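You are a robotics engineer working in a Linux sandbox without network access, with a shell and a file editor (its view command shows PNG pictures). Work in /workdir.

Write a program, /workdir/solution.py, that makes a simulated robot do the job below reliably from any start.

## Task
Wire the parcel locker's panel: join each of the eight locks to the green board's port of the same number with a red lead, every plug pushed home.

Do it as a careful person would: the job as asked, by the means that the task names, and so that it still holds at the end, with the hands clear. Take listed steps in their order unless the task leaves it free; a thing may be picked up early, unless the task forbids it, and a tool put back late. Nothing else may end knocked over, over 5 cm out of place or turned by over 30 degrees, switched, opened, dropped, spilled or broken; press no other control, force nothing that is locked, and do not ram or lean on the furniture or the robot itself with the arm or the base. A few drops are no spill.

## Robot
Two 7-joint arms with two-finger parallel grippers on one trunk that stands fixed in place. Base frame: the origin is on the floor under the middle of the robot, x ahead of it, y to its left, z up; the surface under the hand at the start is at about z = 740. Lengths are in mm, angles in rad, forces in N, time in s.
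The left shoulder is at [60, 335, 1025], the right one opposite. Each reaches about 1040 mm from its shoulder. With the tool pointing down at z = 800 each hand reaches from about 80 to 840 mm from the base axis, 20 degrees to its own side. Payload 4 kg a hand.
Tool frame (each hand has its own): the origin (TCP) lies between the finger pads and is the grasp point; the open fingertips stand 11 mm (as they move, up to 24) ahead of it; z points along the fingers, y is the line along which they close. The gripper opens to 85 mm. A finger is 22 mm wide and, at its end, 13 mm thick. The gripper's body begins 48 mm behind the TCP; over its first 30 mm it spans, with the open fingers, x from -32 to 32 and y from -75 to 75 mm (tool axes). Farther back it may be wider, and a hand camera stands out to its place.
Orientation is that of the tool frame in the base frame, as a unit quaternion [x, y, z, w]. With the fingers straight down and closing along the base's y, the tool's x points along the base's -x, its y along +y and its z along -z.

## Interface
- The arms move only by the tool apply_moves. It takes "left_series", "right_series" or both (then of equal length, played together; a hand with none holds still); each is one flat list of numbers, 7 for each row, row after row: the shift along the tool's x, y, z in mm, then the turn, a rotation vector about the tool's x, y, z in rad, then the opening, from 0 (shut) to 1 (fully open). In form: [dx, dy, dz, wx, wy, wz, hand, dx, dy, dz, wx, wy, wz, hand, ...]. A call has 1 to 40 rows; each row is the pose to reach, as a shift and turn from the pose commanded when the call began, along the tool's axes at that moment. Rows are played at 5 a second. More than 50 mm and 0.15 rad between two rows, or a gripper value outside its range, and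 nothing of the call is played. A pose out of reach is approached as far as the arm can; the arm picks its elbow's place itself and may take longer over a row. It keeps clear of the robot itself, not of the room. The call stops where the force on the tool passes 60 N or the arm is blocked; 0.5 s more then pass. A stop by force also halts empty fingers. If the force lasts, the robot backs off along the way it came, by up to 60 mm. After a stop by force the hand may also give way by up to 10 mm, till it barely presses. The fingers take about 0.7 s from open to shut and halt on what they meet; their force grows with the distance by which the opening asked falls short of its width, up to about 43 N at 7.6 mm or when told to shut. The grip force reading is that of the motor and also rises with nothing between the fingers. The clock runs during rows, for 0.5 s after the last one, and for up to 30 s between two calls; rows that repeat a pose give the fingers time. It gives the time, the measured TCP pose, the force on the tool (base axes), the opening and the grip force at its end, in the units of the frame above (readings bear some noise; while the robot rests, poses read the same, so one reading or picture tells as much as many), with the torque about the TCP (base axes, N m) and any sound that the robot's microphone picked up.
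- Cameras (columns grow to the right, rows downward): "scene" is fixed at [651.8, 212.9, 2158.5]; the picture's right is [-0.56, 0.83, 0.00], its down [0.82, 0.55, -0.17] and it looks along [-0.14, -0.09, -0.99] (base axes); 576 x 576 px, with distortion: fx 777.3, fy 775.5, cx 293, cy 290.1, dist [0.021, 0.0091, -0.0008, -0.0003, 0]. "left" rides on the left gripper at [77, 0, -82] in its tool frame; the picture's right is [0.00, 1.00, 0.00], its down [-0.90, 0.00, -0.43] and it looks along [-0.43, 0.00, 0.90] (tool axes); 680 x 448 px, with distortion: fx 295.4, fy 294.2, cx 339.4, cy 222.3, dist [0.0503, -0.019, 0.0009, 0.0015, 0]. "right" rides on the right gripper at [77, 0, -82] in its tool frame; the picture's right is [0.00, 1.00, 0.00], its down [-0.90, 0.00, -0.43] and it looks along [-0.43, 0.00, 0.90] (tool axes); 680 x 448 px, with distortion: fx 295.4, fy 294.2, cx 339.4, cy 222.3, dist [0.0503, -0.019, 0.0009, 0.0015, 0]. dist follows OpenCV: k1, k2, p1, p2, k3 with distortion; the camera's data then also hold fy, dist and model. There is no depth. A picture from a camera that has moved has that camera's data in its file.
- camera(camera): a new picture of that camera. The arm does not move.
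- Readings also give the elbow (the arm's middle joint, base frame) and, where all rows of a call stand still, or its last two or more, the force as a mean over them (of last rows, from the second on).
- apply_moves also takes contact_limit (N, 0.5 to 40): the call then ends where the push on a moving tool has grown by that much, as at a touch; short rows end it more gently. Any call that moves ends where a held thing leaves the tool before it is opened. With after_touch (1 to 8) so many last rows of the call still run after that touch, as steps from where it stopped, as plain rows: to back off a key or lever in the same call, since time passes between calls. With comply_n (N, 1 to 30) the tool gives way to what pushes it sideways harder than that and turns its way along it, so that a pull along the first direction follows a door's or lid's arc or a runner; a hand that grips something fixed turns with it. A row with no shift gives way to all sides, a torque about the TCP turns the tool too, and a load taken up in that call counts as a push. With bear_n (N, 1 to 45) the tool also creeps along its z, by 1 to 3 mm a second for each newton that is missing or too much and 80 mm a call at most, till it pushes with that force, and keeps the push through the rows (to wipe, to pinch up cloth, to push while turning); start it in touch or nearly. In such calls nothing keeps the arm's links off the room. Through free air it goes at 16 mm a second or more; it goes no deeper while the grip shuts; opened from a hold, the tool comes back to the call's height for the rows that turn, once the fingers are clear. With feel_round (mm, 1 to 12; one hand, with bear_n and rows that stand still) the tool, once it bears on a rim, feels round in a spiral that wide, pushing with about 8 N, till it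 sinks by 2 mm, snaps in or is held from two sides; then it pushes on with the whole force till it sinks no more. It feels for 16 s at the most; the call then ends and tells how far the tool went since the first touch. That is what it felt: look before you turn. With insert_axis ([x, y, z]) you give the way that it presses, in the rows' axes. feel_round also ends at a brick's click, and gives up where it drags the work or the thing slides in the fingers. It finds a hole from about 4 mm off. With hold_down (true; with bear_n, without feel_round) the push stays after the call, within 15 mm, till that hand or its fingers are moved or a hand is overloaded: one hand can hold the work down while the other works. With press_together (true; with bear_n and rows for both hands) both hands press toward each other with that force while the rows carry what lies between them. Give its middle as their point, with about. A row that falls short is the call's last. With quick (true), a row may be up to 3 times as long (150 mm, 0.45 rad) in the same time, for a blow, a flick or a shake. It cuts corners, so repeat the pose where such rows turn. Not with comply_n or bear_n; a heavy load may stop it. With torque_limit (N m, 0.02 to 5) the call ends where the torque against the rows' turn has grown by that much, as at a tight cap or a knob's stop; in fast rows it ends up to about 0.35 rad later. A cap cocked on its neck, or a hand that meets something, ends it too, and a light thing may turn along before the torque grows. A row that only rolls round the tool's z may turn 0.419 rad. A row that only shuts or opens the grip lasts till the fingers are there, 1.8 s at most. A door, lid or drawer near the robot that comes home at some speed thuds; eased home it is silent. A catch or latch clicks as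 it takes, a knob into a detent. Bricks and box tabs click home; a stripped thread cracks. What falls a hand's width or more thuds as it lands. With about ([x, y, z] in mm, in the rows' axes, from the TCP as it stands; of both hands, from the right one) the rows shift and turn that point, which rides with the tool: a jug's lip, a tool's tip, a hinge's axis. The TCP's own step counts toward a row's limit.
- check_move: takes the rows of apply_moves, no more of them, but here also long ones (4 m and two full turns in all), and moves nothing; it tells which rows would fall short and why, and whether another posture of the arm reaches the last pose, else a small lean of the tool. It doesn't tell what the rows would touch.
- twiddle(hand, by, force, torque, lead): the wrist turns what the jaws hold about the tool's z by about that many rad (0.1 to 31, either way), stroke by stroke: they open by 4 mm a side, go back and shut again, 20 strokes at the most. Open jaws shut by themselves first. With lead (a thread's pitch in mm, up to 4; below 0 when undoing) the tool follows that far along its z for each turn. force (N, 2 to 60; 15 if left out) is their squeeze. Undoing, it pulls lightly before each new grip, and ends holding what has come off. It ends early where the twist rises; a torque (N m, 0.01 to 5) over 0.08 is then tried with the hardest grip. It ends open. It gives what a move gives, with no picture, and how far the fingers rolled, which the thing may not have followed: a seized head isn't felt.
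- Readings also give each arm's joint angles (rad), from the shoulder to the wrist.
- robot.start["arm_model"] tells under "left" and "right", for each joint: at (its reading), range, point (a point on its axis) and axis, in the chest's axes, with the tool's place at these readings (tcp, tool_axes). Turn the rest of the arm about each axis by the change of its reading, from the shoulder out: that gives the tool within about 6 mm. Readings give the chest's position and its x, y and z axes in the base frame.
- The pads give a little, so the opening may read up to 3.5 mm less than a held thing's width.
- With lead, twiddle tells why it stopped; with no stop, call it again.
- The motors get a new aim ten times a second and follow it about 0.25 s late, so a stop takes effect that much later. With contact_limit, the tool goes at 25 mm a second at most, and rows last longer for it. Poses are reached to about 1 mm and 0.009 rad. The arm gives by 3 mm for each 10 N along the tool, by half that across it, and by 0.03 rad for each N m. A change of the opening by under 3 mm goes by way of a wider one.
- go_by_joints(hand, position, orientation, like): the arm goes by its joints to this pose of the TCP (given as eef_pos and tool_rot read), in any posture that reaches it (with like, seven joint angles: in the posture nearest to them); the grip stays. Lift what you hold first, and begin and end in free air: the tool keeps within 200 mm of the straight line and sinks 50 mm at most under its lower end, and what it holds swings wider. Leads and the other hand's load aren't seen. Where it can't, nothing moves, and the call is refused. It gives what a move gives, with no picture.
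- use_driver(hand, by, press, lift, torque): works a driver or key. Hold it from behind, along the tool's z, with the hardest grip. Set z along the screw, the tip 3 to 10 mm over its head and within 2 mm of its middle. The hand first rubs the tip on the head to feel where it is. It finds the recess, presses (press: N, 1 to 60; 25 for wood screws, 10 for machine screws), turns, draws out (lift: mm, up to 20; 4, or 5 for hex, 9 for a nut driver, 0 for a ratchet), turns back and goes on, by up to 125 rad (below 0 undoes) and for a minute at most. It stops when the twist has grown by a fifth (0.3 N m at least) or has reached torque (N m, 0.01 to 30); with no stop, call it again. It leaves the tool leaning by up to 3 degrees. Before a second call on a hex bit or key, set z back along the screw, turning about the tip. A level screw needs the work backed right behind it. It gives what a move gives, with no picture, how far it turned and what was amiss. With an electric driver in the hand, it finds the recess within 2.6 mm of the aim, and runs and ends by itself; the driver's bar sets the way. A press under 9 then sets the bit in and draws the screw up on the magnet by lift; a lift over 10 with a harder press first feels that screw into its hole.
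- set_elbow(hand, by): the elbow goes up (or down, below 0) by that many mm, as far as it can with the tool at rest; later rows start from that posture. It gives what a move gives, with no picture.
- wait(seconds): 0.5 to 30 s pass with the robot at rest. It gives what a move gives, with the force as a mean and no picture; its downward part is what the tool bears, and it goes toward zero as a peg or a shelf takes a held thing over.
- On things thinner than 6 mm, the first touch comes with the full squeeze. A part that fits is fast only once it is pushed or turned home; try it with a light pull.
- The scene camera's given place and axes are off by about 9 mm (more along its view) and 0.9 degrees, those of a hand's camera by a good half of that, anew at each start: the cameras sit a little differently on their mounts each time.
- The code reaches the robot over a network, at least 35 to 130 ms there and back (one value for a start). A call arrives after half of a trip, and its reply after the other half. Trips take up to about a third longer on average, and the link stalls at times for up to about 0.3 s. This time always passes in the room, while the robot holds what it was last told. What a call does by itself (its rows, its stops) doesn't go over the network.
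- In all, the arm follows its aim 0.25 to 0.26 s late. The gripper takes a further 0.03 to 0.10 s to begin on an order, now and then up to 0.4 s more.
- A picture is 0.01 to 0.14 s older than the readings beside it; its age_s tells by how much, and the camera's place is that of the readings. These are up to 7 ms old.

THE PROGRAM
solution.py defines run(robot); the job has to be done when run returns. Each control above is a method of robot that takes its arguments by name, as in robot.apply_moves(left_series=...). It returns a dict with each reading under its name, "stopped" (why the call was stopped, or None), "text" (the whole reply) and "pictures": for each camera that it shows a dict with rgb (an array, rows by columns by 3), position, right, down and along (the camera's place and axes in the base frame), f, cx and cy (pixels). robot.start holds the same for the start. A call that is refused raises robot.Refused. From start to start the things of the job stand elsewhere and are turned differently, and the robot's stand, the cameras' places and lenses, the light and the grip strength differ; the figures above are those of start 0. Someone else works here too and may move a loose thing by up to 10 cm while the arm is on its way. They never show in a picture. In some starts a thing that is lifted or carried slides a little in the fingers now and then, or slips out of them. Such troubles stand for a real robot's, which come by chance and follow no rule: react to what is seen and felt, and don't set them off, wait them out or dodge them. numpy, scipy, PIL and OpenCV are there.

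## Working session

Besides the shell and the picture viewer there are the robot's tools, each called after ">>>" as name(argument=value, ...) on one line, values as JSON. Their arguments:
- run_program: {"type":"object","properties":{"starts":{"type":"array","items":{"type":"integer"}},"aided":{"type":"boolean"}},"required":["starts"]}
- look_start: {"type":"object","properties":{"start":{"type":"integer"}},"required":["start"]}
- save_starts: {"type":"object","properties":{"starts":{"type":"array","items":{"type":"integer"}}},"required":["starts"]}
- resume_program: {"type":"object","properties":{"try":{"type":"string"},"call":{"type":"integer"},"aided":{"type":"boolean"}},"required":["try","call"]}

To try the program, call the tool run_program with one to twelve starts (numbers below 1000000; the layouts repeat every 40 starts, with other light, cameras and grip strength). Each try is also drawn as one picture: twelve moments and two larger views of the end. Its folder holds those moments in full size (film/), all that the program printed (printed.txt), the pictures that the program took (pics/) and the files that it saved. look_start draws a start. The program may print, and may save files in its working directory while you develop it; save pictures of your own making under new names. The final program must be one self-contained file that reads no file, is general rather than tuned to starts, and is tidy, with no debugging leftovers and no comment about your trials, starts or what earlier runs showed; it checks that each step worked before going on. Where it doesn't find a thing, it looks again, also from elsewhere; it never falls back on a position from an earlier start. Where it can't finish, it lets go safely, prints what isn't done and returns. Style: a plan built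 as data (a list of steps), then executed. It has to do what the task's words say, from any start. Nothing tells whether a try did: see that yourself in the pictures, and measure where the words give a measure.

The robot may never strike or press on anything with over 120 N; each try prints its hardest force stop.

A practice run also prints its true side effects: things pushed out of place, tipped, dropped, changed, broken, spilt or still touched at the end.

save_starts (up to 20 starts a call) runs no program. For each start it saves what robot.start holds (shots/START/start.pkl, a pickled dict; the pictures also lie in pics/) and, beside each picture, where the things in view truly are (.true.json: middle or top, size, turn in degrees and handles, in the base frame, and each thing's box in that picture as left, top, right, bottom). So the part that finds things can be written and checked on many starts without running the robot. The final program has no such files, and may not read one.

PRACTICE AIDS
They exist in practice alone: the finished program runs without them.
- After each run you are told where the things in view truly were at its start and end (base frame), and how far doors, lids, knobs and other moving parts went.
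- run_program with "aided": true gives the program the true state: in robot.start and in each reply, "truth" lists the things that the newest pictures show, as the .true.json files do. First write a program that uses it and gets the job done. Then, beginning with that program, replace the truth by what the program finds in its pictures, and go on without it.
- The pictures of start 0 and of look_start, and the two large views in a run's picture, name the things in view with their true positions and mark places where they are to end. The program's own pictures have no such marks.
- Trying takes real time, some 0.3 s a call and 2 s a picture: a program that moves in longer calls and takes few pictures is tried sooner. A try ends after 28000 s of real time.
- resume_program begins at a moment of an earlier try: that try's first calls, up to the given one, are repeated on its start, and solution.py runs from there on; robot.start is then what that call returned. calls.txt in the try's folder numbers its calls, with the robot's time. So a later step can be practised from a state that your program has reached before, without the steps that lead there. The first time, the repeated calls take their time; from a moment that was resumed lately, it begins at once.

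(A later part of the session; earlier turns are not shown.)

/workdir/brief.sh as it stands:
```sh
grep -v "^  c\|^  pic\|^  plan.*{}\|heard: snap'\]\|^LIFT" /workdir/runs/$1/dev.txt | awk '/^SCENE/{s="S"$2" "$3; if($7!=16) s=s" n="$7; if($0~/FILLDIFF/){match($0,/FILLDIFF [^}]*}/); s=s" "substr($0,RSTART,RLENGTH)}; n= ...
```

>>> run_program(starts=[0,1,2,3,4,5,6,7,8,9,10,22])

```text
start 0: the program ran to its end; ended at 1765 s after 1093 calls; force stops 0; side effects: none; picture: runs/009_start0/film.png
truly, at the start (base frame, mm): lock lead middle [304.0, 359.0, 743.0]; barrel plug middle [418.0, 386.0, 746.0], turned -88.0 degrees; barrel plug middle [420.0, 339.0, 746.0], turned -88.0 degrees; lock lead middle [416.0, 275.0, 743.0]; barrel plug middle [518.0, 335.0, 746.0], turned -71.0 degrees; barrel plug middle [533.0, 290.0, 746.0], turned -71.0 degrees; lock lead middle [329.0, 166.0, 744.0]; barrel plug middle [441.0, 204.0, 746.0], turned -82.0 degrees; barrel plug middle [445.0, 156.0, 747.0], turned -85.0 degrees; lock lead middle [386.0, 121.0, 743.0]; barrel plug middle [502.0, 105.0, 746.0], turned -109.0 degrees; barrel plug middle [487.0, 61.0, 746.0], turned -109.0 degrees; lock lead middle [390.0, 31.0, 743.0]; barrel plug middle [501.0, -6.0, 746.0], turned -120.0 degrees; barrel plug middle [478.0, -46.0, 746.0], turned -120.0 degrees; lock lead middle [343.0, -133.0, 744.0]
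truly, at the end (base frame, mm): lock lead middle [471.0, 262.0, 756.0]; barrel plug middle [567.0, 391.0, 776.0], turned -89.0 degrees; barrel plug middle [567.0, 149.0, 776.0], turned -91.0 degrees; lock lead middle [450.0, 92.0, 765.0]; barrel plug middle [567.0, 13.0, 776.0], turned -91.0 degrees; barrel plug middle [497.0, 221.0, 748.0], turned -133.0 degrees; lock lead middle [472.0, 186.0, 759.0]; barrel plug middle [565.0, 266.0, 775.0], turned -88.0 degrees; barrel plug middle [565.0, 82.0, 775.0], turned -99.0 degrees; lock lead middle [459.0, 116.0, 756.0]; barrel plug middle [566.0, 205.0, 775.0], turned -90.0 degrees; barrel plug middle [567.0, 47.0, 776.0], turned -90.0 degrees; lock lead middle [481.0, 219.0, 762.0]; barrel plug middle [567.0, 115.0, 776.0], turned -90.0 degrees; barrel plug middle [567.0, 329.0, 776.0], turned -89.0 degrees; lock lead middle [461.0, -114.0, 758.0]
Not wired: locks [5].

start 1: the program ran to its end; ended at 1737 s after 1156 calls; force stops 0; side effects: none; picture: runs/009_start1/film.png
truly, at the start (base frame, mm): lock lead middle [559.0, 354.0, 743.0]; barrel plug middle [677.0, 353.0, 746.0], turned -102.0 degrees; barrel plug middle [667.0, 307.0, 746.0], turned -102.0 degrees; lock lead middle [465.0, 188.0, 743.0]; barrel plug middle [563.0, 254.0, 746.0], turned -68.0 degrees; barrel plug middle [581.0, 210.0, 746.0], turned -68.0 degrees; lock lead middle [427.0, 49.0, 743.0]; barrel plug middle [540.0, 82.0, 746.0], turned -85.0 degrees; barrel plug middle [544.0, 36.0, 746.0], turned -85.0 degrees; lock lead middle [506.0, 107.0, 744.0]; barrel plug middle [621.0, 128.0, 746.0], turned -94.0 degrees; barrel plug middle [618.0, 81.0, 746.0], turned -94.0 degrees; lock lead middle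 [560.0, -8.0, 743.0]; barrel plug middle [678.0, -17.0, 746.0], turned -109.0 degrees; barrel plug middle [663.0, -61.0, 746.0], turned -109.0 degrees; lock lead middle [569.0, -179.0, 743.0]
truly, at the end (base frame, mm): lock lead middle [620.0, 212.0, 761.0]; barrel plug middle [717.0, 341.0, 776.0], turned -90.0 degrees; barrel plug middle [717.0, 99.0, 775.0], turned -91.0 degrees; lock lead middle [618.0, 160.0, 758.0]; barrel plug middle [717.0, 279.0, 776.0], turned -90.0 degrees; barrel plug middle [717.0, 65.0, 776.0], turned -90.0 degrees; lock lead middle [573.0, 123.0, 752.0]; barrel plug middle [717.0, 155.0, 776.0], turned -90.0 degrees; barrel plug middle [623.0, 5.0, 747.0], turned -133.0 degrees; lock lead middle [626.0, 141.0, 769.0]; barrel plug middle [716.0, 31.0, 775.0], turned 94.0 degrees; barrel plug middle [717.0, 217.0, 776.0], turned -90.0 degrees; lock lead middle [608.0, -118.0, 758.0]; barrel plug middle [717.0, -37.0, 776.0], turned -90.0 degrees; barrel plug middle [716.0, -194.0, 776.0], turned -93.0 degrees; lock lead middle [611.0, -161.0, 759.0]
Not wired: locks [4].

start 2: the program ran to its end; ended at 769 s after 515 calls; force stops 0; side effects: none; picture: runs/009_start2/film.png
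truly, at the start (base frame, mm): lock lead middle [431.0, 371.0, 743.0]; barrel plug middle [544.0, 394.0, 746.0], turned -99.0 degrees; barrel plug middle [546.0, 322.0, 746.0], turned -106.0 degrees; lock lead middle [540.0, 376.0, 744.0]; barrel plug middle [651.0, 329.0, 746.0], turned -126.0 degrees; barrel plug middle [621.0, 294.0, 746.0], turned -119.0 degrees; lock lead middle [533.0, 228.0, 743.0]; barrel plug middle [649.0, 205.0, 746.0], turned -113.0 degrees; barrel plug middle [630.0, 162.0, 746.0], turned -113.0 degrees; lock lead middle [501.0, 12.0, 745.0]; barrel plug middle [584.0, 98.0, 747.0], turned -51.0 degrees; barrel plug middle [607.0, 57.0, 747.0], turned -55.0 degrees; lock lead middle [500.0, 40.0, 744.0]; barrel plug middle [615.0, 1.0, 746.0], turned -118.0 degrees; barrel plug middle [579.0, -45.0, 747.0], turned -131.0 degrees; lock lead middle [546.0, -123.0, 743.0]
truly, at the end (base frame, mm): lock lead middle [620.0, 270.0, 761.0]; barrel plug middle [716.0, 391.0, 776.0], turned -90.0 degrees; barrel plug middle [717.0, 149.0, 776.0], turned -90.0 degrees; lock lead middle [615.0, 221.0, 759.0]; barrel plug middle [717.0, 329.0, 776.0], turned -90.0 degrees; barrel plug middle [717.0, 115.0, 776.0], turned -90.0 degrees; lock lead middle [638.0, 130.0, 764.0]; barrel plug middle [716.0, 267.0, 776.0], turned -89.0 degrees; barrel plug middle [716.0, 80.0, 776.0], turned -87.0 degrees; lock lead middle [609.0, 127.0, 756.0]; barrel plug middle [717.0, 205.0, 776.0], turned -90.0 degrees; barrel plug middle [717.0, 47.0, 776.0], turned -90.0 degrees; lock lead middle [618.0, -46.0, 757.0]; barrel plug middle [716.0, 13.0, 775.0], turned -90.0 degrees; barrel plug middle [717.0, -145.0, 776.0], turned -90.0 degrees; lock lead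 middle [612.0, -108.0, 756.0]
All eight locks are wired.

start 3: the program ran to its end; ended at 751 s after 490 calls; force stops 0; side effects: none; picture: runs/009_start3/film.png
truly, at the start (base frame, mm): lock lead middle [447.0, 383.0, 743.0]; barrel plug middle [564.0, 396.0, 746.0], turned -95.0 degrees; barrel plug middle [560.0, 349.0, 746.0], turned -95.0 degrees; lock lead middle [399.0, 204.0, 743.0]; barrel plug middle [497.0, 270.0, 746.0], turned -67.0 degrees; barrel plug middle [515.0, 227.0, 746.0], turned -67.0 degrees; lock lead middle [489.0, 203.0, 748.0]; barrel plug middle [603.0, 183.0, 746.0], turned -112.0 degrees; barrel plug middle [586.0, 139.0, 746.0], turned -111.0 degrees; lock lead middle [433.0, 57.0, 744.0]; barrel plug middle [552.0, 90.0, 746.0], turned -83.0 degrees; barrel plug middle [544.0, 41.0, 746.0], turned -85.0 degrees; lock lead middle [483.0, 26.0, 743.0]; barrel plug middle [599.0, 3.0, 746.0], turned -114.0 degrees; barrel plug middle [579.0, -41.0, 746.0], turned -110.0 degrees; lock lead middle [455.0, -161.0, 744.0]
truly, at the end (base frame, mm): lock lead middle [570.0, 269.0, 760.0]; barrel plug middle [667.0, 391.0, 776.0], turned -90.0 degrees; barrel plug middle [667.0, 149.0, 776.0], turned -90.0 degrees; lock lead middle [565.0, 223.0, 758.0]; barrel plug middle [667.0, 329.0, 776.0], turned -90.0 degrees; barrel plug middle [667.0, 115.0, 776.0], turned -90.0 degrees; lock lead middle [560.0, 174.0, 760.0]; barrel plug middle [667.0, 267.0, 775.0], turned -91.0 degrees; barrel plug middle [667.0, 81.0, 776.0], turned -90.0 degrees; lock lead middle [558.0, 129.0, 756.0]; barrel plug middle [666.0, 205.0, 775.0], turned -91.0 degrees; barrel plug middle [667.0, 47.0, 776.0], turned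 -91.0 degrees; lock lead middle [561.0, -106.0, 761.0]; barrel plug middle [667.0, -21.0, 776.0], turned -90.0 degrees; barrel plug middle [667.0, -207.0, 776.0], turned -90.0 degrees; lock lead middle [561.0, -81.0, 760.0]
All eight locks are wired.

start 4: the program ran to its end; ended at 840 s after 527 calls; force stops 0; side effects: none; picture: runs/009_start4/film.png
truly, at the start (base frame, mm): lock lead middle [388.0, 383.0, 745.0]; barrel plug middle [486.0, 450.0, 746.0], turned -65.0 degrees; barrel plug middle [499.0, 410.0, 747.0], turned -63.0 degrees; lock lead middle [469.0, 409.0, 743.0]; barrel plug middle [585.0, 423.0, 746.0], turned -95.0 degrees; barrel plug middle [582.0, 376.0, 746.0], turned -94.0 degrees; lock lead middle [420.0, 281.0, 743.0]; barrel plug middle [530.0, 239.0, 746.0], turned -123.0 degrees; barrel plug middle [504.0, 199.0, 746.0], turned -123.0 degrees; lock lead middle [426.0, 142.0, 743.0]; barrel plug middle [542.0, 158.0, 746.0], turned -94.0 degrees; barrel plug middle [539.0, 111.0, 746.0], turned -94.0 degrees; lock lead middle [457.0, 46.0, 743.0]; barrel plug middle [574.0, 61.0, 746.0], turned -94.0 degrees; barrel plug middle [570.0, 14.0, 746.0], turned -94.0 degrees; lock lead middle [381.0, -31.0, 743.0]
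truly, at the end (base frame, mm): lock lead middle [520.0, 320.0, 761.0]; barrel plug middle [617.0, 441.0, 776.0], turned -89.0 degrees; barrel plug middle [617.0, 199.0, 776.0], turned -90.0 degrees; lock lead middle [515.0, 271.0, 758.0]; barrel plug middle [616.0, 378.0, 776.0], turned -87.0 degrees; barrel plug middle [617.0, 165.0, 776.0], turned -90.0 degrees; lock lead middle [511.0, 223.0, 758.0]; barrel plug middle [617.0, 317.0, 775.0], turned -90.0 degrees; barrel plug middle [617.0, 131.0, 776.0], turned -90.0 degrees; lock lead middle [508.0, 176.0, 758.0]; barrel plug middle [617.0, 255.0, 776.0], turned -90.0 degrees; barrel plug middle [617.0, 97.0, 776.0], turned -90.0 degrees; lock lead middle [508.0, -15.0, 759.0]; barrel plug middle [617.0, 63.0, 776.0], turned -90.0 degrees; barrel plug middle [617.0, -95.0, 776.0], turned -90.0 degrees; lock lead middle [524.0, -73.0, 753.0]
All eight locks are wired.

start 5: the program ran to its end; ended at 1720 s after 1088 calls; force stops 0; side effects: none; picture: runs/009_start5/film.png
truly, at the start (base frame, mm): lock lead middle [395.0, 234.0, 743.0]; barrel plug middle [506.0, 272.0, 746.0], turned -83.0 degrees; barrel plug middle [512.0, 225.0, 746.0], turned -83.0 degrees; lock lead middle [365.0, 100.0, 743.0]; barrel plug middle [476.0, 138.0, 746.0], turned -82.0 degrees; barrel plug middle [482.0, 92.0, 746.0], turned -82.0 degrees; lock lead middle [339.0, 16.0, 743.0]; barrel plug middle [449.0, 57.0, 746.0], turned -82.0 degrees; barrel plug middle [456.0, 10.0, 746.0], turned -81.0 degrees; lock lead middle [405.0, -48.0, 743.0]; barrel plug middle [515.0, -19.0, 746.0], turned -95.0 degrees; barrel plug middle [524.0, -64.0, 746.0], turned -88.0 degrees; lock lead middle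 [388.0, -88.0, 744.0]; barrel plug middle [493.0, -139.0, 746.0], turned -122.0 degrees; barrel plug middle [480.0, -155.0, 746.0], turned -116.0 degrees; lock lead middle [314.0, -262.0, 743.0]
truly, at the end (base frame, mm): lock lead middle [469.0, 120.0, 760.0]; barrel plug middle [567.0, 241.0, 776.0], turned -90.0 degrees; barrel plug middle [567.0, 0.0, 776.0], turned -92.0 degrees; lock lead middle [470.0, 84.0, 759.0]; barrel plug middle [567.0, 179.0, 776.0], turned -90.0 degrees; barrel plug middle [565.0, -34.0, 776.0], turned -93.0 degrees; lock lead middle [458.0, -19.0, 758.0]; barrel plug middle [566.0, 55.0, 776.0], turned -89.0 degrees; barrel plug middle [567.0, -103.0, 776.0], turned -90.0 degrees; lock lead middle [462.0, 15.0, 761.0]; barrel plug middle [567.0, 117.0, 776.0], turned -89.0 degrees; barrel plug middle [567.0, -69.0, 776.0], turned -90.0 degrees; lock lead middle [369.0, -58.0, 744.0]; barrel plug middle [483.0, -144.0, 747.0], turned -129.0 degrees; barrel plug middle [338.0, -171.0, 747.0], turned -169.0 degrees; lock lead middle [476.0, -268.0, 764.0]
Not wired: locks [5].

start 6: the program ran to its end; ended at 1733 s after 1103 calls; force stops 0; side effects: none; picture: runs/009_start6/film.png
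truly, at the start (base frame, mm): lock lead middle [456.0, 306.0, 743.0]; barrel plug middle [553.0, 373.0, 746.0], turned -67.0 degrees; barrel plug middle [572.0, 329.0, 746.0], turned -67.0 degrees; lock lead middle [556.0, 286.0, 744.0]; barrel plug middle [674.0, 290.0, 746.0], turned -99.0 degrees; barrel plug middle [666.0, 243.0, 746.0], turned -100.0 degrees; lock lead middle [453.0, 137.0, 743.0]; barrel plug middle [562.0, 182.0, 746.0], turned -79.0 degrees; barrel plug middle [571.0, 136.0, 746.0], turned -79.0 degrees; lock lead middle [574.0, 81.0, 743.0]; barrel plug middle [685.0, 119.0, 746.0], turned -83.0 degrees; barrel plug middle [691.0, 73.0, 746.0], turned -83.0 degrees; lock lead middle [512.0, -82.0, 744.0]; barrel plug middle [606.0, -12.0, 746.0], turned -65.0 degrees; barrel plug middle [626.0, -55.0, 746.0], turned -64.0 degrees; lock lead middle [473.0, -118.0, 744.0]
truly, at the end (base frame, mm): lock lead middle [621.0, 268.0, 761.0]; barrel plug middle [717.0, 391.0, 776.0], turned -90.0 degrees; barrel plug middle [717.0, 149.0, 776.0], turned -90.0 degrees; lock lead middle [615.0, 226.0, 761.0]; barrel plug middle [717.0, 329.0, 776.0], turned -90.0 degrees; barrel plug middle [715.0, 116.0, 776.0], turned -93.0 degrees; lock lead middle [611.0, 175.0, 758.0]; barrel plug middle [716.0, 267.0, 776.0], turned -91.0 degrees; barrel plug middle [717.0, 81.0, 776.0], turned -90.0 degrees; lock lead middle [608.0, 125.0, 758.0]; barrel plug middle [717.0, 205.0, 776.0], turned -90.0 degrees; barrel plug middle [717.0, 47.0, 776.0], turned -90.0 degrees; lock lead middle [608.0, -60.0, 758.0]; barrel plug middle [717.0, 13.0, 776.0], turned -89.0 degrees; barrel plug middle [716.0, -145.0, 776.0], turned -90.0 degrees; lock lead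 middle [612.0, -104.0, 759.0]
All eight locks are wired.

start 7: the program ran to its end; ended at 775 s after 505 calls; force stops 0; side effects: none; picture: runs/009_start7/film.png
truly, at the start (base frame, mm): lock lead middle [473.0, 315.0, 743.0]; barrel plug middle [587.0, 343.0, 746.0], turned -88.0 degrees; barrel plug middle [589.0, 296.0, 746.0], turned -88.0 degrees; lock lead middle [467.0, 214.0, 743.0]; barrel plug middle [578.0, 253.0, 746.0], turned -82.0 degrees; barrel plug middle [584.0, 207.0, 746.0], turned -82.0 degrees; lock lead middle [462.0, 112.0, 744.0]; barrel plug middle [572.0, 161.0, 746.0], turned -72.0 degrees; barrel plug middle [576.0, 114.0, 746.0], turned -86.0 degrees; lock lead middle [477.0, 84.0, 747.0]; barrel plug middle [590.0, 50.0, 746.0], turned 76.0 degrees; barrel plug middle [552.0, 7.0, 747.0], turned 37.0 degrees; lock lead middle [388.0, -60.0, 743.0]; barrel plug middle [502.0, -30.0, 746.0], turned -87.0 degrees; barrel plug middle [505.0, -76.0, 746.0], turned -87.0 degrees; lock lead middle [461.0, -166.0, 743.0]
truly, at the end (base frame, mm): lock lead middle [522.0, 226.0, 760.0]; barrel plug middle [617.0, 341.0, 776.0], turned -89.0 degrees; barrel plug middle [616.0, 99.0, 777.0], turned -91.0 degrees; lock lead middle [528.0, 183.0, 760.0]; barrel plug middle [617.0, 279.0, 776.0], turned -90.0 degrees; barrel plug middle [616.0, 66.0, 777.0], turned -92.0 degrees; lock lead middle [512.0, 129.0, 758.0]; barrel plug middle [617.0, 217.0, 776.0], turned -90.0 degrees; barrel plug middle [617.0, 31.0, 776.0], turned -90.0 degrees; lock lead middle [520.0, 80.0, 766.0]; barrel plug middle [617.0, 155.0, 776.0], turned 91.0 degrees; barrel plug middle [617.0, -3.0, 775.0], turned 90.0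 degrees; lock lead middle [508.0, -121.0, 758.0]; barrel plug middle [617.0, -37.0, 776.0], turned -89.0 degrees; barrel plug middle [617.0, -195.0, 776.0], turned -89.0 degrees; lock lead middle [511.0, -162.0, 759.0]
All eight locks are wired.

start 8: the program ran to its end; ended at 1297 s after 784 calls; force stops 0; side effects: none; picture: runs/009_start8/film.png
truly, at the start (base frame, mm): lock lead middle [474.0, 287.0, 743.0]; barrel plug middle [591.0, 309.0, 746.0], turned -95.0 degrees; barrel plug middle [587.0, 262.0, 746.0], turned -95.0 degrees; lock lead middle [340.0, 32.0, 744.0]; barrel plug middle [453.0, 70.0, 747.0], turned -82.0 degrees; barrel plug middle [457.0, 24.0, 746.0], turned -83.0 degrees; lock lead middle [464.0, 62.0, 743.0]; barrel plug middle [575.0, 100.0, 746.0], turned -83.0 degrees; barrel plug middle [581.0, 53.0, 746.0], turned -83.0 degrees; lock lead middle [419.0, -91.0, 743.0]; barrel plug middle [535.0, -68.0, 746.0], turned -91.0 degrees; barrel plug middle [534.0, -115.0, 746.0], turned -91.0 degrees; lock lead middle [391.0, -181.0, 743.0]; barrel plug middle [506.0, -158.0, 746.0], turned -90.0 degrees; barrel plug middle [506.0, -205.0, 746.0], turned -90.0 degrees; lock lead middle [417.0, -280.0, 743.0]
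truly, at the end (base frame, mm): lock lead middle [521.0, 110.0, 760.0]; barrel plug middle [617.0, 241.0, 776.0], turned -90.0 degrees; barrel plug middle [617.0, -1.0, 776.0], turned -90.0 degrees; lock lead middle [511.0, 24.0, 759.0]; barrel plug middle [617.0, 117.0, 776.0], turned -90.0 degrees; barrel plug middle [617.0, -69.0, 776.0], turned -90.0 degrees; lock lead middle [517.0, 77.0, 758.0]; barrel plug middle [617.0, 179.0, 776.0], turned -89.0 degrees; barrel plug middle [617.0, -35.0, 776.0], turned -91.0 degrees; lock lead middle [564.0, -91.0, 775.0]; barrel plug middle [617.0, -103.0, 776.0], turned -89.0 degrees; barrel plug middle [616.0, 54.0, 776.0], turned -85.0 degrees; lock lead middle [509.0, -217.0, 756.0]; barrel plug middle [617.0, -137.0, 776.0], turned -90.0 degrees; barrel plug middle [617.0, -295.0, 775.0], turned -90.0 degrees; lock lead middle [517.0, -251.0, 754.0]
Not wired: locks [4, 7].

start 9: the program ran to its end; ended at 1658 s after 1158 calls; force stops 0; side effects: none; picture: runs/009_start9/film.png
truly, at the start (base frame, mm): lock lead middle [464.0, 467.0, 743.0]; barrel plug middle [582.0, 463.0, 746.0], turned -103.0 degrees; barrel plug middle [571.0, 417.0, 746.0], turned -103.0 degrees; lock lead middle [518.0, 397.0, 743.0]; barrel plug middle [637.0, 390.0, 746.0], turned -109.0 degrees; barrel plug middle [622.0, 345.0, 746.0], turned -109.0 degrees; lock lead middle [478.0, 274.0, 743.0]; barrel plug middle [593.0, 248.0, 746.0], turned -115.0 degrees; barrel plug middle [574.0, 205.0, 746.0], turned -115.0 degrees; lock lead middle [478.0, 172.0, 743.0]; barrel plug middle [593.0, 147.0, 746.0], turned -114.0 degrees; barrel plug middle [574.0, 104.0, 746.0], turned -113.0 degrees; lock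 lead middle [440.0, 40.0, 743.0]; barrel plug middle [555.0, 63.0, 746.0], turned -90.0 degrees; barrel plug middle [555.0, 16.0, 746.0], turned -90.0 degrees; lock lead middle [515.0, -17.0, 743.0]
truly, at the end (base frame, mm): lock lead middle [570.0, 319.0, 761.0]; barrel plug middle [667.0, 441.0, 776.0], turned -90.0 degrees; barrel plug middle [667.0, 199.0, 776.0], turned -90.0 degrees; lock lead middle [565.0, 269.0, 760.0]; barrel plug middle [667.0, 379.0, 776.0], turned -90.0 degrees; barrel plug middle [667.0, 165.0, 776.0], turned -90.0 degrees; lock lead middle [561.0, 225.0, 758.0]; barrel plug middle [667.0, 317.0, 776.0], turned -90.0 degrees; barrel plug middle [667.0, 131.0, 776.0], turned -90.0 degrees; lock lead middle [558.0, 178.0, 758.0]; barrel plug middle [667.0, 255.0, 776.0], turned -90.0 degrees; barrel plug middle [667.0, 97.0, 776.0], turned -90.0 degrees; lock lead middle [525.0, 25.0, 753.0]; barrel plug middle [665.0, 63.0, 776.0], turned -89.0 degrees; barrel plug middle [563.0, -112.0, 748.0], turned -149.0 degrees; lock lead middle [545.0, -87.0, 749.0]
Not wired: locks [5, 6].

start 10: the program ran to its end; ended at 831 s after 531 calls; force stops 0; side effects: none; picture: runs/009_start10/film.png
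truly, at the start (base frame, mm): lock lead middle [464.0, 294.0, 745.0]; barrel plug middle [582.0, 276.0, 746.0], turned -116.0 degrees; barrel plug middle [561.0, 233.0, 746.0], turned -116.0 degrees; lock lead middle [510.0, 185.0, 743.0]; barrel plug middle [624.0, 155.0, 746.0], turned -116.0 degrees; barrel plug middle [603.0, 113.0, 746.0], turned -116.0 degrees; lock lead middle [448.0, 22.0, 743.0]; barrel plug middle [559.0, 62.0, 746.0], turned -82.0 degrees; barrel plug middle [566.0, 16.0, 746.0], turned -82.0 degrees; lock lead middle [501.0, -42.0, 743.0]; barrel plug middle [619.0, -43.0, 746.0], turned -102.0 degrees; barrel plug middle [609.0, -89.0, 746.0], turned -102.0 degrees; lock lead middle [463.0, -183.0, 743.0]; barrel plug middle [577.0, -154.0, 746.0], turned -87.0 degrees; barrel plug middle [579.0, -201.0, 746.0], turned -87.0 degrees; lock lead middle [517.0, -283.0, 743.0]
truly, at the end (base frame, mm): lock lead middle [569.0, 117.0, 763.0]; barrel plug middle [667.0, 241.0, 776.0], turned -90.0 degrees; barrel plug middle [667.0, -1.0, 776.0], turned -90.0 degrees; lock lead middle [565.0, 74.0, 759.0]; barrel plug middle [667.0, 179.0, 776.0], turned -90.0 degrees; barrel plug middle [667.0, -35.0, 776.0], turned -91.0 degrees; lock lead middle [561.0, 24.0, 759.0]; barrel plug middle [667.0, 117.0, 776.0], turned -89.0 degrees; barrel plug middle [667.0, -69.0, 776.0], turned -90.0 degrees; lock lead middle [559.0, -22.0, 758.0]; barrel plug middle [667.0, 55.0, 776.0], turned -90.0 degrees; barrel plug middle [667.0, -103.0, 776.0], turned -90.0 degrees; lock lead middle [559.0, -211.0, 758.0]; barrel plug middle [667.0, -137.0, 776.0], turned -90.0 degrees; barrel plug middle [667.0, -294.0, 776.0], turned -92.0 degrees; lock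 lead middle [562.0, -260.0, 757.0]
All eight locks are wired.

start 22: the program ran to its end; ended at 1582 s after 1092 calls; force stops 0; side effects: none; picture: runs/009_start22/film.png
truly, at the start (base frame, mm): lock lead middle [558.0, 229.0, 743.0]; barrel plug middle [664.0, 280.0, 746.0], turned -76.0 degrees; barrel plug middle [676.0, 235.0, 746.0], turned -76.0 degrees; lock lead middle [449.0, 39.0, 743.0]; barrel plug middle [562.0, 69.0, 746.0], turned -87.0 degrees; barrel plug middle [565.0, 22.0, 746.0], turned -87.0 degrees; lock lead middle [564.0, 41.0, 744.0]; barrel plug middle [686.0, 42.0, 746.0], turned -124.0 degrees; barrel plug middle [660.0, 3.0, 746.0], turned -124.0 degrees; lock lead middle [550.0, -90.0, 743.0]; barrel plug middle [660.0, -47.0, 746.0], turned -81.0 degrees; barrel plug middle [668.0, -94.0, 746.0], turned -80.0 degrees; lock lead middle [501.0, -209.0, 744.0]; barrel plug middle [601.0, -151.0, 746.0], turned -75.0 degrees; barrel plug middle [621.0, -202.0, 747.0], turned -75.0 degrees; lock lead middle [516.0, -234.0, 744.0]
truly, at the end (base frame, mm): lock lead middle [591.0, 233.0, 750.0]; barrel plug middle [678.0, 294.0, 747.0], turned -77.0 degrees; barrel plug middle [717.0, 241.0, 776.0], turned -90.0 degrees; lock lead middle [580.0, 241.0, 753.0]; barrel plug middle [717.0, 179.0, 776.0], turned -90.0 degrees; barrel plug middle [473.0, 150.0, 747.0], turned 148.0 degrees; lock lead middle [611.0, -233.0, 762.0]; barrel plug middle [717.0, -137.0, 776.0], turned -90.0 degrees; barrel plug middle [717.0, -295.0, 776.0], turned -90.0 degrees; lock lead middle [608.0, -23.0, 758.0]; barrel plug middle [717.0, 55.0, 776.0], turned -90.0 degrees; barrel plug middle [717.0, -103.0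, 776.0], turned -90.0 degrees; lock lead middle [612.0, -262.0, 757.0]; barrel plug middle [717.0, -171.0, 776.0], turned -90.0 degrees; barrel plug middle [717.0, -357.0, 776.0], turned -90.0 degrees; lock lead middle [540.0, -218.0, 746.0]
Not wired: locks [1, 2, 3].
```

```bash
cd /workdir; for s in 0 1; do echo "== $s"; sh brief.sh 009_start$s 260 | head -38; done
```

```text
== 0

S0 c24 0 [-139.1 173.8 7.1] hd 9 pt -0 cost 0.5 risk 0.0 l yaw 9 tilt 6 sh -5.0 side 0 open 25  -> l3 
S1 c49 2 [-160.8 308.6 7.2] hd 2 pt -0 cost 3.4 risk 0.0 l yaw 2 tilt 6 sh -5.0 side 0 open 25  -> p1 
S2 c74 7 [-159.2 357.6 6.1] hd 56 pt -2 cost 0.9 risk 0.0 l yaw 56 tilt 6 sh -5.0 side 0 open 25  -> l1 
S3 c99 3(-20,327,7|22)-14(-21,274,7|24) 60/15 |  plan dt 0.7 out {'l3': np.float64(-0.5)} 15 [-120.6 129.7 8.3] hd -72 pt -8 cost 2.1 risk 0.0 l yaw 288 tilt 10 sh -5.0 side 0 open 25  -> p3 
S4 c124 |  plan dt 0.8 out {'l1': np.float64(-0.5), 'l3': np.float64(-0.5), 'p3': np.float64(0.0)} 15 [-77.6 70.6 7.1] hd -22 pt -2 cost 2.0 risk 1.9 l yaw -22 tilt 10 sh -5.0 side 0 open 25 [-18. -12.] -> l4 
S5 c150 |  plan dt 0.7 out {'p3': np.float64(0.0), 'l3': np.float64(-0.5)} 5 [-92. 29.7 6.5] hd -39 pt -2 cost 0.5 risk 0.0 l yaw -39 tilt 10 sh -5.0 side 0 open 25  -> p4 
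S6 c175 6(-36,315,7|41)-9(-16,287,7|46) 15/6 P3-L3 16/6 |  plan dt 0.7 out {'p3': np.float64(-0.5), 'l3': np.float64(-0.5)} 8 [ -83.7 -335.1 6.8] hd -29 pt -3 cost 0.3 risk 0.0 r yaw -29 tilt 6 sh -5.0 side 0 open 25  -> l8 
S7 c200 7(-37,315,7|41)-9(-15,287,7|46) 13/4 P3-L3 18/4 |  plan dt 0.4 out {'p3': np.float64(0.0), 'l3': np.float64(-0.5)} 14 [ -43. -287.7 6.3] hd 6 pt -4 cost 0.2 risk 0.0 r yaw 6 tilt 10 sh -5.0 side 0 open 25  -> p8 
S8 c225 8(-36,316,7|41)-10(-15,288,7|46) 14/3 P3-L3 19/3 |  plan dt 0.7 out {'p3': np.float64(-0.5)} 12 [-79.1 -35.1 7. ] hd -30 pt -2 cost 0.5 risk 0.0 l yaw -30 tilt 10 sh -5.0 side 0 open 25  -> p2 
S9 c250 9(-36,315,7|41)-11(-15,288,7|46) 14/4 P3-L3 19/4 |  plan dt 0.7 out {'p3': np.float64(0.0), 'l3': np.float64(-0.5)} 12 [-101.8 -75.9 7.2] hd -43 pt -1 cost 1.7 risk 0.0 l yaw -31 tilt 10 sh -5.0 side 0 open 25  -> l2 
S10 c275 11(-36,315,7|40)-13(-16,287,6|45) 14/3 P3-L3 20/3 |  plan dt 0.5 out {'p3': np.float64(0.0), 'l1': np.float64(-0.5), 'l3': np.float64(-0.5)} 12 [ -52.4 -205.2 6.7] hd -1 pt -2 cost 0.1 risk 0.0 r yaw -1 tilt 10 sh -5.0 side 0 open 25  -> l7 
S11 c300 11(-36,315,7|40)-14(-15,288,7|45) 14/4 P3-L3 21/4 |  plan dt 0.3 out {'p3': np.float64(0.0), 'l1': np.float64(-0.5), 'l3': np.float64(-0.5)} 13 [ -38. -155.3 7. ] hd -14 pt -3 cost 0.1 risk 0.0 r yaw -14 tilt 10 sh -5.0 side 0 open 25  -> p7 
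S12 c325 12(-35,316,6|41)-14(-16,287,6|45) 14/4 P3-L3 19/4 |  plan dt 0.3 out {'p3': np.float64(0.0), 'l3': np.float64(-0.5), 'p8': np.float64(0.0), 'p7': np.float64(-0.5) 13 [ -81.7 -156.5 6.4] hd 29 pt -2 cost 0.2 risk 0.0 r yaw 29 tilt 10 sh -5.0 side 0 ope
S13 c350 13(-36,315,7|41)-15(-16,287,6|46) 15/4 P3-L3 20/4 |  plan dt 0.5 out {'p3': np.float64(0.0), 'l3': np.float64(-0.5), 'p8': np.float64(0.0)} 14 CABLE [-210. -215.4 1.9] hd 59 pt 3 cost 0.5 risk 0.0 r yaw -121 tilt 6 sh 0.0 side 0 open 16  | DRAW [ -0.4
S14 c369 14(-36,315,7|41)-15(-15,288,6|46) 15/4 P3-L3 20/4 |  plan dt 0.3 out {'p3': np.float64(-0.5), 'l3': np.float64(-0.5), 'p8': np.float64(0.0), 'p7': np.float64(-0.5 13 CABLE [-197.6 -234.6 2.5] hd 59 pt -2 cost 0.5 risk 0.0 r yaw -121 tilt 6 sh 0.0 side
S15 c388 13(-35,316,7|40)-15(-15,288,7|46) 15/4 P3-L3 19/4 |  plan dt 0.2 out {'p3': np.float64(0.0), 'l3': np.float64(-0.5), 'p8': np.float64(0.0)} 14 CABLE [-200.5 -251.5 2.1] hd 64 pt -2 cost 0.4 risk 0.0 r yaw -116 tilt 6 sh 0.0 side 0 open 16  | DRAW [-15
S16 c407 14(-36,315,7|40)-15(-15,288,6|45) 15/4 P3-L3 19/4 |  plan dt 0.2 out {'p3': np.float64(-0.5), 'l3': np.float64(-0.5), 'p8': np.float64(0.0)} 13 CABLE [-190.1 -254.7 4.3] hd 72 pt 5 cost 0.5 risk 0.0 r yaw -108 tilt 6 sh 0.0 side 0 open 12  | DRAW [ -3
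S17 c426 14(-36,315,7|40)-15(-16,287,7|46) 14/4 P3-L3 17/4 |  plan dt 0.1 out {'p3': np.float64(0.0), 'l2': np.float64(-0.5), 'l1': np.float64(-0.5), 'l3': np.float64(-0.5 13 [-222.5 -240.6 7. ] hd 101 pt 1 cost 1.9 risk 0.0 r yaw -259 tilt 10 sh -5.0 side 0 o
S18 c451 14(-36,316,7|40)-15(-16,287,7|46) 15/5 P3-L3 18/5 |  plan dt 0.3 out {'p3': np.float64(-0.5), 'l3': np.float64(-0.5), 'p8': np.float64(0.0), 'p7': np.float64(-0.5 15 CABLE [-67.8 228. 1.6] hd 51 pt 3 cost 2.0 risk 1.8 l yaw 51 tilt 10 sh 0.0 side 0 op
S19 c465 14(-35,316,6|41)-15(-15,287,6|46) 15/4 P3-L3 19/4 |  plan dt 0.4 out {'p3': np.float64(-0.5), 'l3': np.float64(-0.5), 'p8': np.float64(0.0), 'p7': np.float64(-0.5 15 CABLE [-77.5 216.3 1.6] hd 51 pt 1 cost 0.7 risk 0.7 l yaw 51 tilt 6 sh 0.0 side 0 op
S20 c479 14(-36,315,7|40)-15(-15,288,7|45) 13/5 P3-L3 19/5 |  plan dt 0.3 out {'p3': np.float64(-0.5), 'l3': np.float64(-0.5), 'p8': np.float64(0.0)} 15 CABLE [-88. 205.2 2.3] hd 45 pt -6 cost 0.5 risk 0.5 l yaw 45 tilt 6 sh 0.0 side 0 open 16 [6. 0.] | DRAW [
S21 c499 14(-27,266,7|48)-15(-43,303,7|47) 18/5 P3-L3 20/5 |  plan dt 0.1 out {'p3': np.float64(-0.5), 'l3': np.float64(-0.5), 'p8': np.float64(0.0)} 14 [-26.7 266.5 7.1] hd 48 pt -3 cost 5.6 risk 0.5 l yaw 24 tilt 20 sh -5.0 side 0 open 30  | TROUBLE c505 the
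S22 c518 14(-44,304,7|47)-15(-23,271,6|46) 16/4 P3-L3 19/4 |  plan dt 0.4 out {'p3': np.float64(-0.5), 'l4': np.float64(-0.5), 'p8': np.float64(0.0)} 14 CABLE [-96.9 247.2 1.8] hd 44 pt 4 cost 2.1 risk 2.1 l yaw 44 tilt 6 sh 0.0 side 0 open 16 [-24. 18.] | DRA
S23 c538 |  plan dt 0.1 out {'p3': np.float64(0.0), 'l3': np.float64(2.0), 'p8': np.float64(0.0), 'p7': np.float64(-0.5)} 14 [-87.3 300.7 7. ] hd 38 pt -2 cost 6.0 risk 5.2 l yaw 38 tilt 10 sh -5.0 side -2 open 18  -> p5 |  >> ['stops so far: 1'] |  >> ['stops
S24 c563 |  plan dt 0.3 out {'p3': np.float64(-0.5), 'l3': np.float64(1.5), 'p8': np.float64(0.0), 'p7': np.float64(-0.5) 15 CABLE [-55.7 200. 9.3] hd 48 pt -4 cost 2.0 risk 0.4 l yaw 48 tilt 20 sh 0.0 side 0 open 16 [0. 6.] |  >> ['left hand out of reach, app
S25 c577 |  plan dt 0.3 out {'p3': np.float64(-0.5), 'l1': np.float64(-0.5), 'l3': np.float64(1.5), 'p8': np.float64(0.0) 15 CABLE [-65.8 187.4 9.9] hd 48 pt -3 cost 1.6 risk 1.5 l yaw 48 tilt 10 sh 0.0 side 0 open 16 [-12. 6.] |  >> ['left hand out of reach, 
S26 c591 |  plan dt 0.3 out {'p3': np.float64(-0.5), 'l3': np.float64(2.0), 'p8': np.float64(0.0)} 15 CABLE [-76.8 176.2 10.5] hd 49 pt -6 cost 1.4 risk 1.4 l yaw 49 tilt 6 sh 0.0 side 0 open 16 [-12. 12.] |  >> ['left hand out of reach, approached as far as t
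S27 c605 |  plan dt 0.5 out {'p3': np.float64(-0.5), 'l4': np.float64(-0.5), 'l2': np.float64(-0.5), 'l1': np.float64(-0. 15 CABLE [-86.2 165.1 12.1] hd 46 pt -0 cost 1.7 risk 1.7 l yaw 46 tilt 6 sh 0.0 side 0 open 16 [-12. 18.] |  >> ['left hand out of reach,
S28 c619 |  plan dt 0.5 out {'p3': np.float64(-0.5), 'l2': np.float64(-0.5), 'l1': np.float64(-0.5), 'l3': np.float64(2.0 15 CABLE [-45.4 211.3 8.1] hd 53 pt -7 cost 6.1 risk 4.6 l yaw 53 tilt 20 sh 0.0 side 0 open 16 [ 0. -6.] |  >> ['left hand out of reach, 
S29 c633 |  plan dt 0.5 out {'p3': np.float64(0.0), 'l4': np.float64(-0.5), 'l2': np.float64(-0.5), 'l3': np.float64(2.0) 15 CABLE [-55.3 199. 9.3] hd 49 pt -6 cost 2.0 risk 0.4 l yaw 49 tilt 20 sh 0.0 side 0 open 16 [0. 6.] |  >> ['left hand out of reach, app
S30 c647 |  plan dt 0.4 out {'p3': np.float64(-0.5), 'l4': np.float64(-0.5), 'l2': np.float64(-0.5), 'l1': np.float64(-0. 15 CABLE [-66.1 187.8 9.4] hd 46 pt -3 cost 1.1 risk 1.1 l yaw 46 tilt 6 sh 0.0 side 0 open 16 [-6. 6.] |  >> ['left hand out of reach, ap
S31 c661 |  plan dt 0.6 out {'p3': np.float64(-0.5), 'l4': np.float64(-0.5), 'l2': np.float64(-0.5), 'l1': np.float64(-0. 15 CABLE [-76.7 176. 11.4] hd 48 pt -3 cost 1.4 risk 1.4 l yaw 48 tilt 6 sh 0.0 side 0 open 16 [-12. 12.] |  >> ['left hand out of reach, 
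S32 c675 |  plan dt 0.5 out {'p3': np.float64(0.0), 'l3': np.float64(1.5), 'p8': np.float64(0.0)} 15 CABLE [-86.9 165.9 13.5] hd 47 pt -4 cost 1.5 risk 1.5 l yaw 47 tilt 6 sh 0.0 side 0 open 16 [-12. 18.] |  >> ['left hand out of reach, approached as far as th
S33 c689 |  plan dt 0.3 out {'p3': np.float64(-0.5), 'l4': np.float64(-0.5), 'l1': np.float64(-0.5), 'p5': np.float64(-0. 15 CABLE [-45.5 211.5 7.6] hd 52 pt -4 cost 5.9 risk 4.3 l yaw 52 tilt 20 sh 0.0 side 0 open 16 [ 0. -6.] |  >> ['left hand out of reach, 
S34 c703 |  plan dt 0.4 out {'p3': np.float64(0.0), 'l4': np.float64(-0.5), 'l2': np.float64(-0.5), 'l1': np.float64(-0.5 15 CABLE [-65.9 187.8 9.7] hd 43 pt -4 cost 1.3 risk 1.3 l yaw 43 tilt 6 sh 0.0 side 0 open 16 [-6. 12.] |  >> ['stops so far: 1'] |  >> [
S35 c720 |  plan dt 0.4 out {'p3': np.float64(-0.5), 'l3': np.float64(1.5), 'p8': np.float64(0.0)} 15 CABLE [-59.4 200.7 7.2] hd 44 pt -5 cost 0.2 risk 0.0 l yaw 44 tilt 10 sh 0.0 side 0 open 16  |  >> ['stops so far: 1'] |  >> ['left hand out of reach, approa
S36 c735 |  plan dt 0.3 out {'p3': np.float64(-0.5), 'l3': np.float64(1.5), 'p8': np.float64(0.0)} 15 CABLE [-81.1 177.8 12.1] hd 48 pt -6 cost 0.6 risk 0.6 l yaw 48 tilt 6 sh 0.0 side 0 open 16 [0. 6.] |  >> ['left hand out of reach, approached as far as the 
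== 1

S0 c24 12 [-68.7 -40.6 7.1] hd -19 pt -1 cost 0.1 risk 0.0 r yaw -19 tilt 10 sh -5.0 side 0 open 25  -> l5 
S1 c49 9 [-48.2 4.6 7.2] hd 29 pt -2 cost 0.2 risk 0.0 r yaw 29 tilt 10 sh -5.0 side 0 open 25  -> p5 
S2 c74 11 [-63.4 -97.1 6.8] hd 21 pt -2 cost 0.1 risk 0.0 r yaw 21 tilt 10 sh -5.0 side 0 open 25  -> p6 
S3 c99 14 [ -28. -142. 6.6] hd 2 pt -2 cost 0.1 risk 0.0 r yaw 2 tilt 10 sh -5.0 side 0 open 25  -> l6 
S4 c124 15 [ -97. -225.4 7.3] hd 16 pt -0 cost 1.4 risk 1.3 r yaw 16 tilt 10 sh -5.0 side 0 open 25 [-18. -18.] -> p7 
S5 c150 12 [ -64.3 -283.6 7. ] hd -16 pt -2 cost 0.1 risk 0.0 r yaw -16 tilt 10 sh -5.0 side 0 open 25  -> l7 
S6 c175 |  plan dt 0.6 out {'l5': np.float64(-0.5)} 9 [-167.4 273. 7.1] hd 23 pt -0 cost 0.1 risk 0.0 l yaw 23 tilt 10 sh -5.0 side 0 open 25  -> l2 
S7 c200 |  plan dt 0.3 out {'l5': np.float64(-0.5)} 10 [-88.2 203.8 6.8] hd -28 pt -1 cost 0.1 risk 0.0 l yaw -28 tilt 10 sh -5.0 side 0 open 25  -> p2 
S8 c225 |  plan dt 0.5 out {'l5': np.float64(-0.5)} 9 [-63.8 326.9 6.6] hd -12 pt -3 cost 0.1 risk 0.0 l yaw -12 tilt 10 sh -5.0 side 0 open 25  -> p1 
S9 c250 |  plan dt 0.3 out {'l5': np.float64(-0.5)} 9 [-53.1 368.4 6.5] hd 50 pt -4 cost 0.7 risk 0.0 l yaw 38 tilt 10 sh -5.0 side 0 open 25  -> l1 
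S10 c275 10 [-175.8 -349.5 6.3] hd -13 pt -1 cost 0.1 risk 0.0 r yaw -13 tilt 10 sh -5.0 side 0 open 25  -> l8 
S11 c300 |  plan dt 0.3 out {'l1': np.float64(-0.5)} 14 CABLE [-174.9 -248.1 8.6] hd 35 pt -1 cost 0.1 risk 0.0 r yaw 35 tilt 6 sh 0.0 side 0 open 16  | DRAW [-73.8 -51.6 0. ] [-209.3 -274.5 6. ] 
S12 c319 11 [-248.5 -252.7 6.1] hd 91 pt 1 cost 1.9 risk 0.0 r yaw -269 tilt 10 sh -5.0 side 0 open 25  -> p8 
S13 c344 |  plan dt 0.1 out {'l5': np.float64(-0.5)} 13 [-112.6 101.3 6.9] hd -4 pt -1 cost 0.8 risk 0.7 l yaw -4 tilt 10 sh -5.0 side 0 open 25 [-12. -6.] -> l3 
S14 c370 |  plan dt 0.0 out {'l5': np.float64(-0.5)} 13 [-104.2 157.8 6.9] hd -10 pt -0 cost 3.1 risk 2.0 l yaw 2 tilt 10 sh -2.5 side 0 open 25 [24. 18.] -> p3 
S15 c396 P3-L3 60/20 |  plan dt 0.0 out {'p1': np.float64(-0.5), 'l5': np.float64(-0.5)} 15 [-190.7 102.3 7.1] hd 6 pt -1 cost 0.1 risk 0.0 l yaw 6 tilt 10 sh -5.0 side 0 open 25  -> l4 
S16 c421 P3-L3 60/25 |  plan dt 0.0 out {'p1': np.float64(-0.5), 'l5': np.float64(-0.5), 'p3': np.float64(-0.5)} 15 [-155.6 23.1 6.5] hd -62 pt 0 cost 0.6 risk 0.0 r yaw -62 tilt 10 sh -5.0 side 0 open 25  |  >> ['right hand out of reach, approached as far as 
S17 c435 P3-L3 60/23 |  plan dt 0.0 out {'p1': np.float64(-0.5), 'l5': np.float64(-0.5), 'p3': np.float64(-0.5)} 15 [-155.4 22.9 6.8] hd -62 pt 0 cost 7.6 risk 7.0 r yaw -62 tilt 10 sh -5.0 side 0 open 25  |  >> ['right hand out of reach, approached as far as 
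S18 c449 P3-L3 60/25 |  plan dt 0.2 out {'p1': np.float64(-0.5), 'l5': np.float64(0.0), 'p3': np.float64(-0.5)} 15 CABLE [-177.4 63.7 6.7] hd -62 pt -0 cost 0.4 risk 0.0 l yaw 118 tilt 6 sh 0.0 side 0 open 16  | DRAW [-29.8 18.3 0. ] [-174.6 49.6 6. ] 
S19 c468 P3-L3 60/25 |  plan dt 0.0 out {'p2': np.float64(-0.5), 'l2': np.float64(-0.5), 'p1': np.float64(0.0), 'l5': np.float64(-0.5 15 [-177.4 8.4 6.5] hd -76 pt 1 cost 0.5 risk 0.0 r yaw -76 tilt 10 sh -5.0 side 0 open 25  |  >> ['right hand out of reach, a
S20 c482 P3-L3 60/21 |  plan dt 0.0 out {'p1': np.float64(-0.5), 'l5': np.float64(0.0), 'p3': np.float64(-0.5)} 15 [-177.2 8.3 6.3] hd -76 pt 1 cost 7.5 risk 7.0 r yaw -76 tilt 10 sh -5.0 side 0 open 25  |  >> ['right hand out of reach, approached as far as th
S21 c496 P3-L3 60/24 |  plan dt 0.2 out {'p1': np.float64(-0.5), 'l5': np.float64(-0.5), 'p3': np.float64(-0.5)} 15 CABLE [-188.2 55. 3.8] hd -76 pt 1 cost 0.3 risk 0.0 l yaw 104 tilt 6 sh 0.0 side 0 open 16  | DRAW [-24.2 25.3 0. ] [-188.9 39.9 6. ] 
S22 c515 P3-L3 60/25 |  plan dt 0.0 out {'p1': np.float64(-0.5), 'l5': np.float64(-0.5), 'p3': np.float64(-0.5)} 15 [-197.5 12.2 6.4] hd -81 pt 1 cost 0.6 risk 0.0 r yaw -81 tilt 10 sh -5.0 side 0 open 25  |  >> ['right hand out of reach, approached as far as 
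S23 c529 P3-L3 60/9 |  plan dt 0.0 out {'l2': np.float64(-0.5), 'p1': np.float64(-0.5), 'l5': np.float64(-0.5), 'l1': np.float64(-0. 15 [-197.7 12. 6.5] hd -81 pt 0 cost 7.6 risk 7.0 r yaw -81 tilt 10 sh -5.0 side 0 open 25  |  >> ['right hand out of reach, ap
S24 c543 P3-L3 41/25 |  plan dt 0.1 out {'p1': np.float64(-0.5), 'l5': np.float64(-0.5), 'p3': np.float64(-0.5)} 15 CABLE [-205.2 56.3 5.2] hd -81 pt 2 cost 0.3 risk 0.0 l yaw 99 tilt 6 sh 0.0 side 0 open 16  | DRAW [-22.3 27. 0. ] [-207.2 42.8 6. ] 
S25 c562 P3-L3 50/18 |  plan dt 0.0 out {'p1': np.float64(-0.5), 'l5': np.float64(-0.5), 'p3': np.float64(-0.5)} 15 [-219.4 11.6 7.2] hd -88 pt -1 cost 0.7 risk 0.0 r yaw -88 tilt 10 sh -5.0 side 0 open 25  |  >> ['right hand out of reach, approached as far as
S26 c576 P3-L3 44/20 |  plan dt 0.0 out {'p1': np.float64(-0.5), 'l5': np.float64(-0.5), 'p3': np.float64(-0.5)} 15 [-219.6 11.7 7.7] hd -89 pt -0 cost 7.7 risk 7.0 r yaw -89 tilt 10 sh -5.0 side 0 open 25  |  >> ['right hand out of reach, approached as far as
S27 c590 P3-L3 60/25 |  plan dt 0.1 out {'p1': np.float64(-0.5), 'l5': np.float64(-0.5), 'p3': np.float64(-0.5)} 15 CABLE [-220.5 56.1 8.9] hd -89 pt 1 cost 0.2 risk 0.0 l yaw 91 tilt 6 sh 0.0 side 0 open 16  | DRAW [-18.2 29.9 0. ] [-224.4 43. 6. ] 
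S28 c609 P3-L3 60/23 |  plan dt 0.0 out {'p1': np.float64(-0.5), 'l5': np.float64(-0.5), 'p3': np.float64(-0.5)} 15 [-237.4 15.2 6. ] hd -94 pt -0 cost 0.8 risk 0.0 r yaw -94 tilt 10 sh -5.0 side 0 open 25  |  >> ['right hand out of reach, approached as far as
S29 c623 P3-L3 60/29 |  plan dt 0.0 out {'p1': np.float64(-0.5), 'l5': np.float64(-0.5), 'p3': np.float64(-0.5)} 15 [-237.3 15.3 6.1] hd -94 pt 0 cost 7.8 risk 7.0 r yaw -94 tilt 10 sh -5.0 side 0 open 25  |  >> ['right hand out of reach, approached as far as 
S30 c637 P3-L3 60/27 |  plan dt 0.1 out {'l5': np.float64(-0.5)} 15 CABLE [-233.9 62.8 6. ] hd -94 pt 3 cost 0.1 risk 0.0 l yaw 86 tilt 6 sh 0.0 side 0 open 16  | DRAW [-15.2 31.5 0. ] [-239.2 48.6 6. ] 
S31 c656 P3-L3 60/25 |  plan dt 0.0 out {'p1': np.float64(-0.5), 'l5': np.float64(-0.5), 'p3': np.float64(-0.5)} 15 [-257.3 21. 6.2] hd -101 pt -0 cost 0.9 risk 0.0 r yaw -101 tilt 10 sh -5.0 side 0 open 25  |  >> ['right hand out of reach, approached as far a
S32 c670 P3-L3 60/25 |  plan dt 0.0 out {'p1': np.float64(-0.5), 'l5': np.float64(-0.5), 'l1': np.float64(-0.5), 'p3': np.float64(-0. 15 [-257.2 20.6 6.2] hd -101 pt 0 cost 7.9 risk 7.0 r yaw -101 tilt 10 sh -5.0 side 0 open 25  |  >> ['right hand out of reach
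S33 c684 P3-L3 60/25 |  plan dt 0.2 out {'p1': np.float64(-0.5), 'l5': np.float64(-0.5), 'p3': np.float64(-0.5)} 15 CABLE [-247.8 65.9 3.8] hd -102 pt 1 cost 0.1 risk 0.0 l yaw 78 tilt 6 sh 0.0 side 0 open 16  | DRAW [-11. 33.2 0. ] [-254.7 53.3 6. ] 
S34 c703 P3-L3 60/31 |  plan dt 0.0 out {'p1': np.float64(-0.5), 'l5': np.float64(-0.5), 'p3': np.float64(-0.5)} 15 [-271. 27.5 6.3] hd -106 pt 0 cost 1.0 risk 0.0 r yaw -106 tilt 10 sh -5.0 side 0 open 25  |  >> ['right hand out of reach, approached as far as
S35 c717 P3-L3 60/27 |  plan dt 0.0 out {'p1': np.float64(-0.5), 'l5': np.float64(0.0), 'p3': np.float64(-0.5)} 15 [-271.1 27.7 6.4] hd -106 pt 0 cost 8.0 risk 7.0 r yaw -106 tilt 10 sh -5.0 side 0 open 25  |  >> ['right hand out of reach, approached as far as
S36 c731 P3-L3 60/24 |  plan dt 0.2 out {'p1': np.float64(-0.5), 'l5': np.float64(0.0), 'p3': np.float64(-0.5)} 15 CABLE [-258.3 71.9 6. ] hd -106 pt 0 cost 0.0 risk 0.0 l yaw 74 tilt 6 sh 0.0 side 0 open 16  | DRAW [-8.4 34. 0. ] [-266.2 59.8 6. ] 
```

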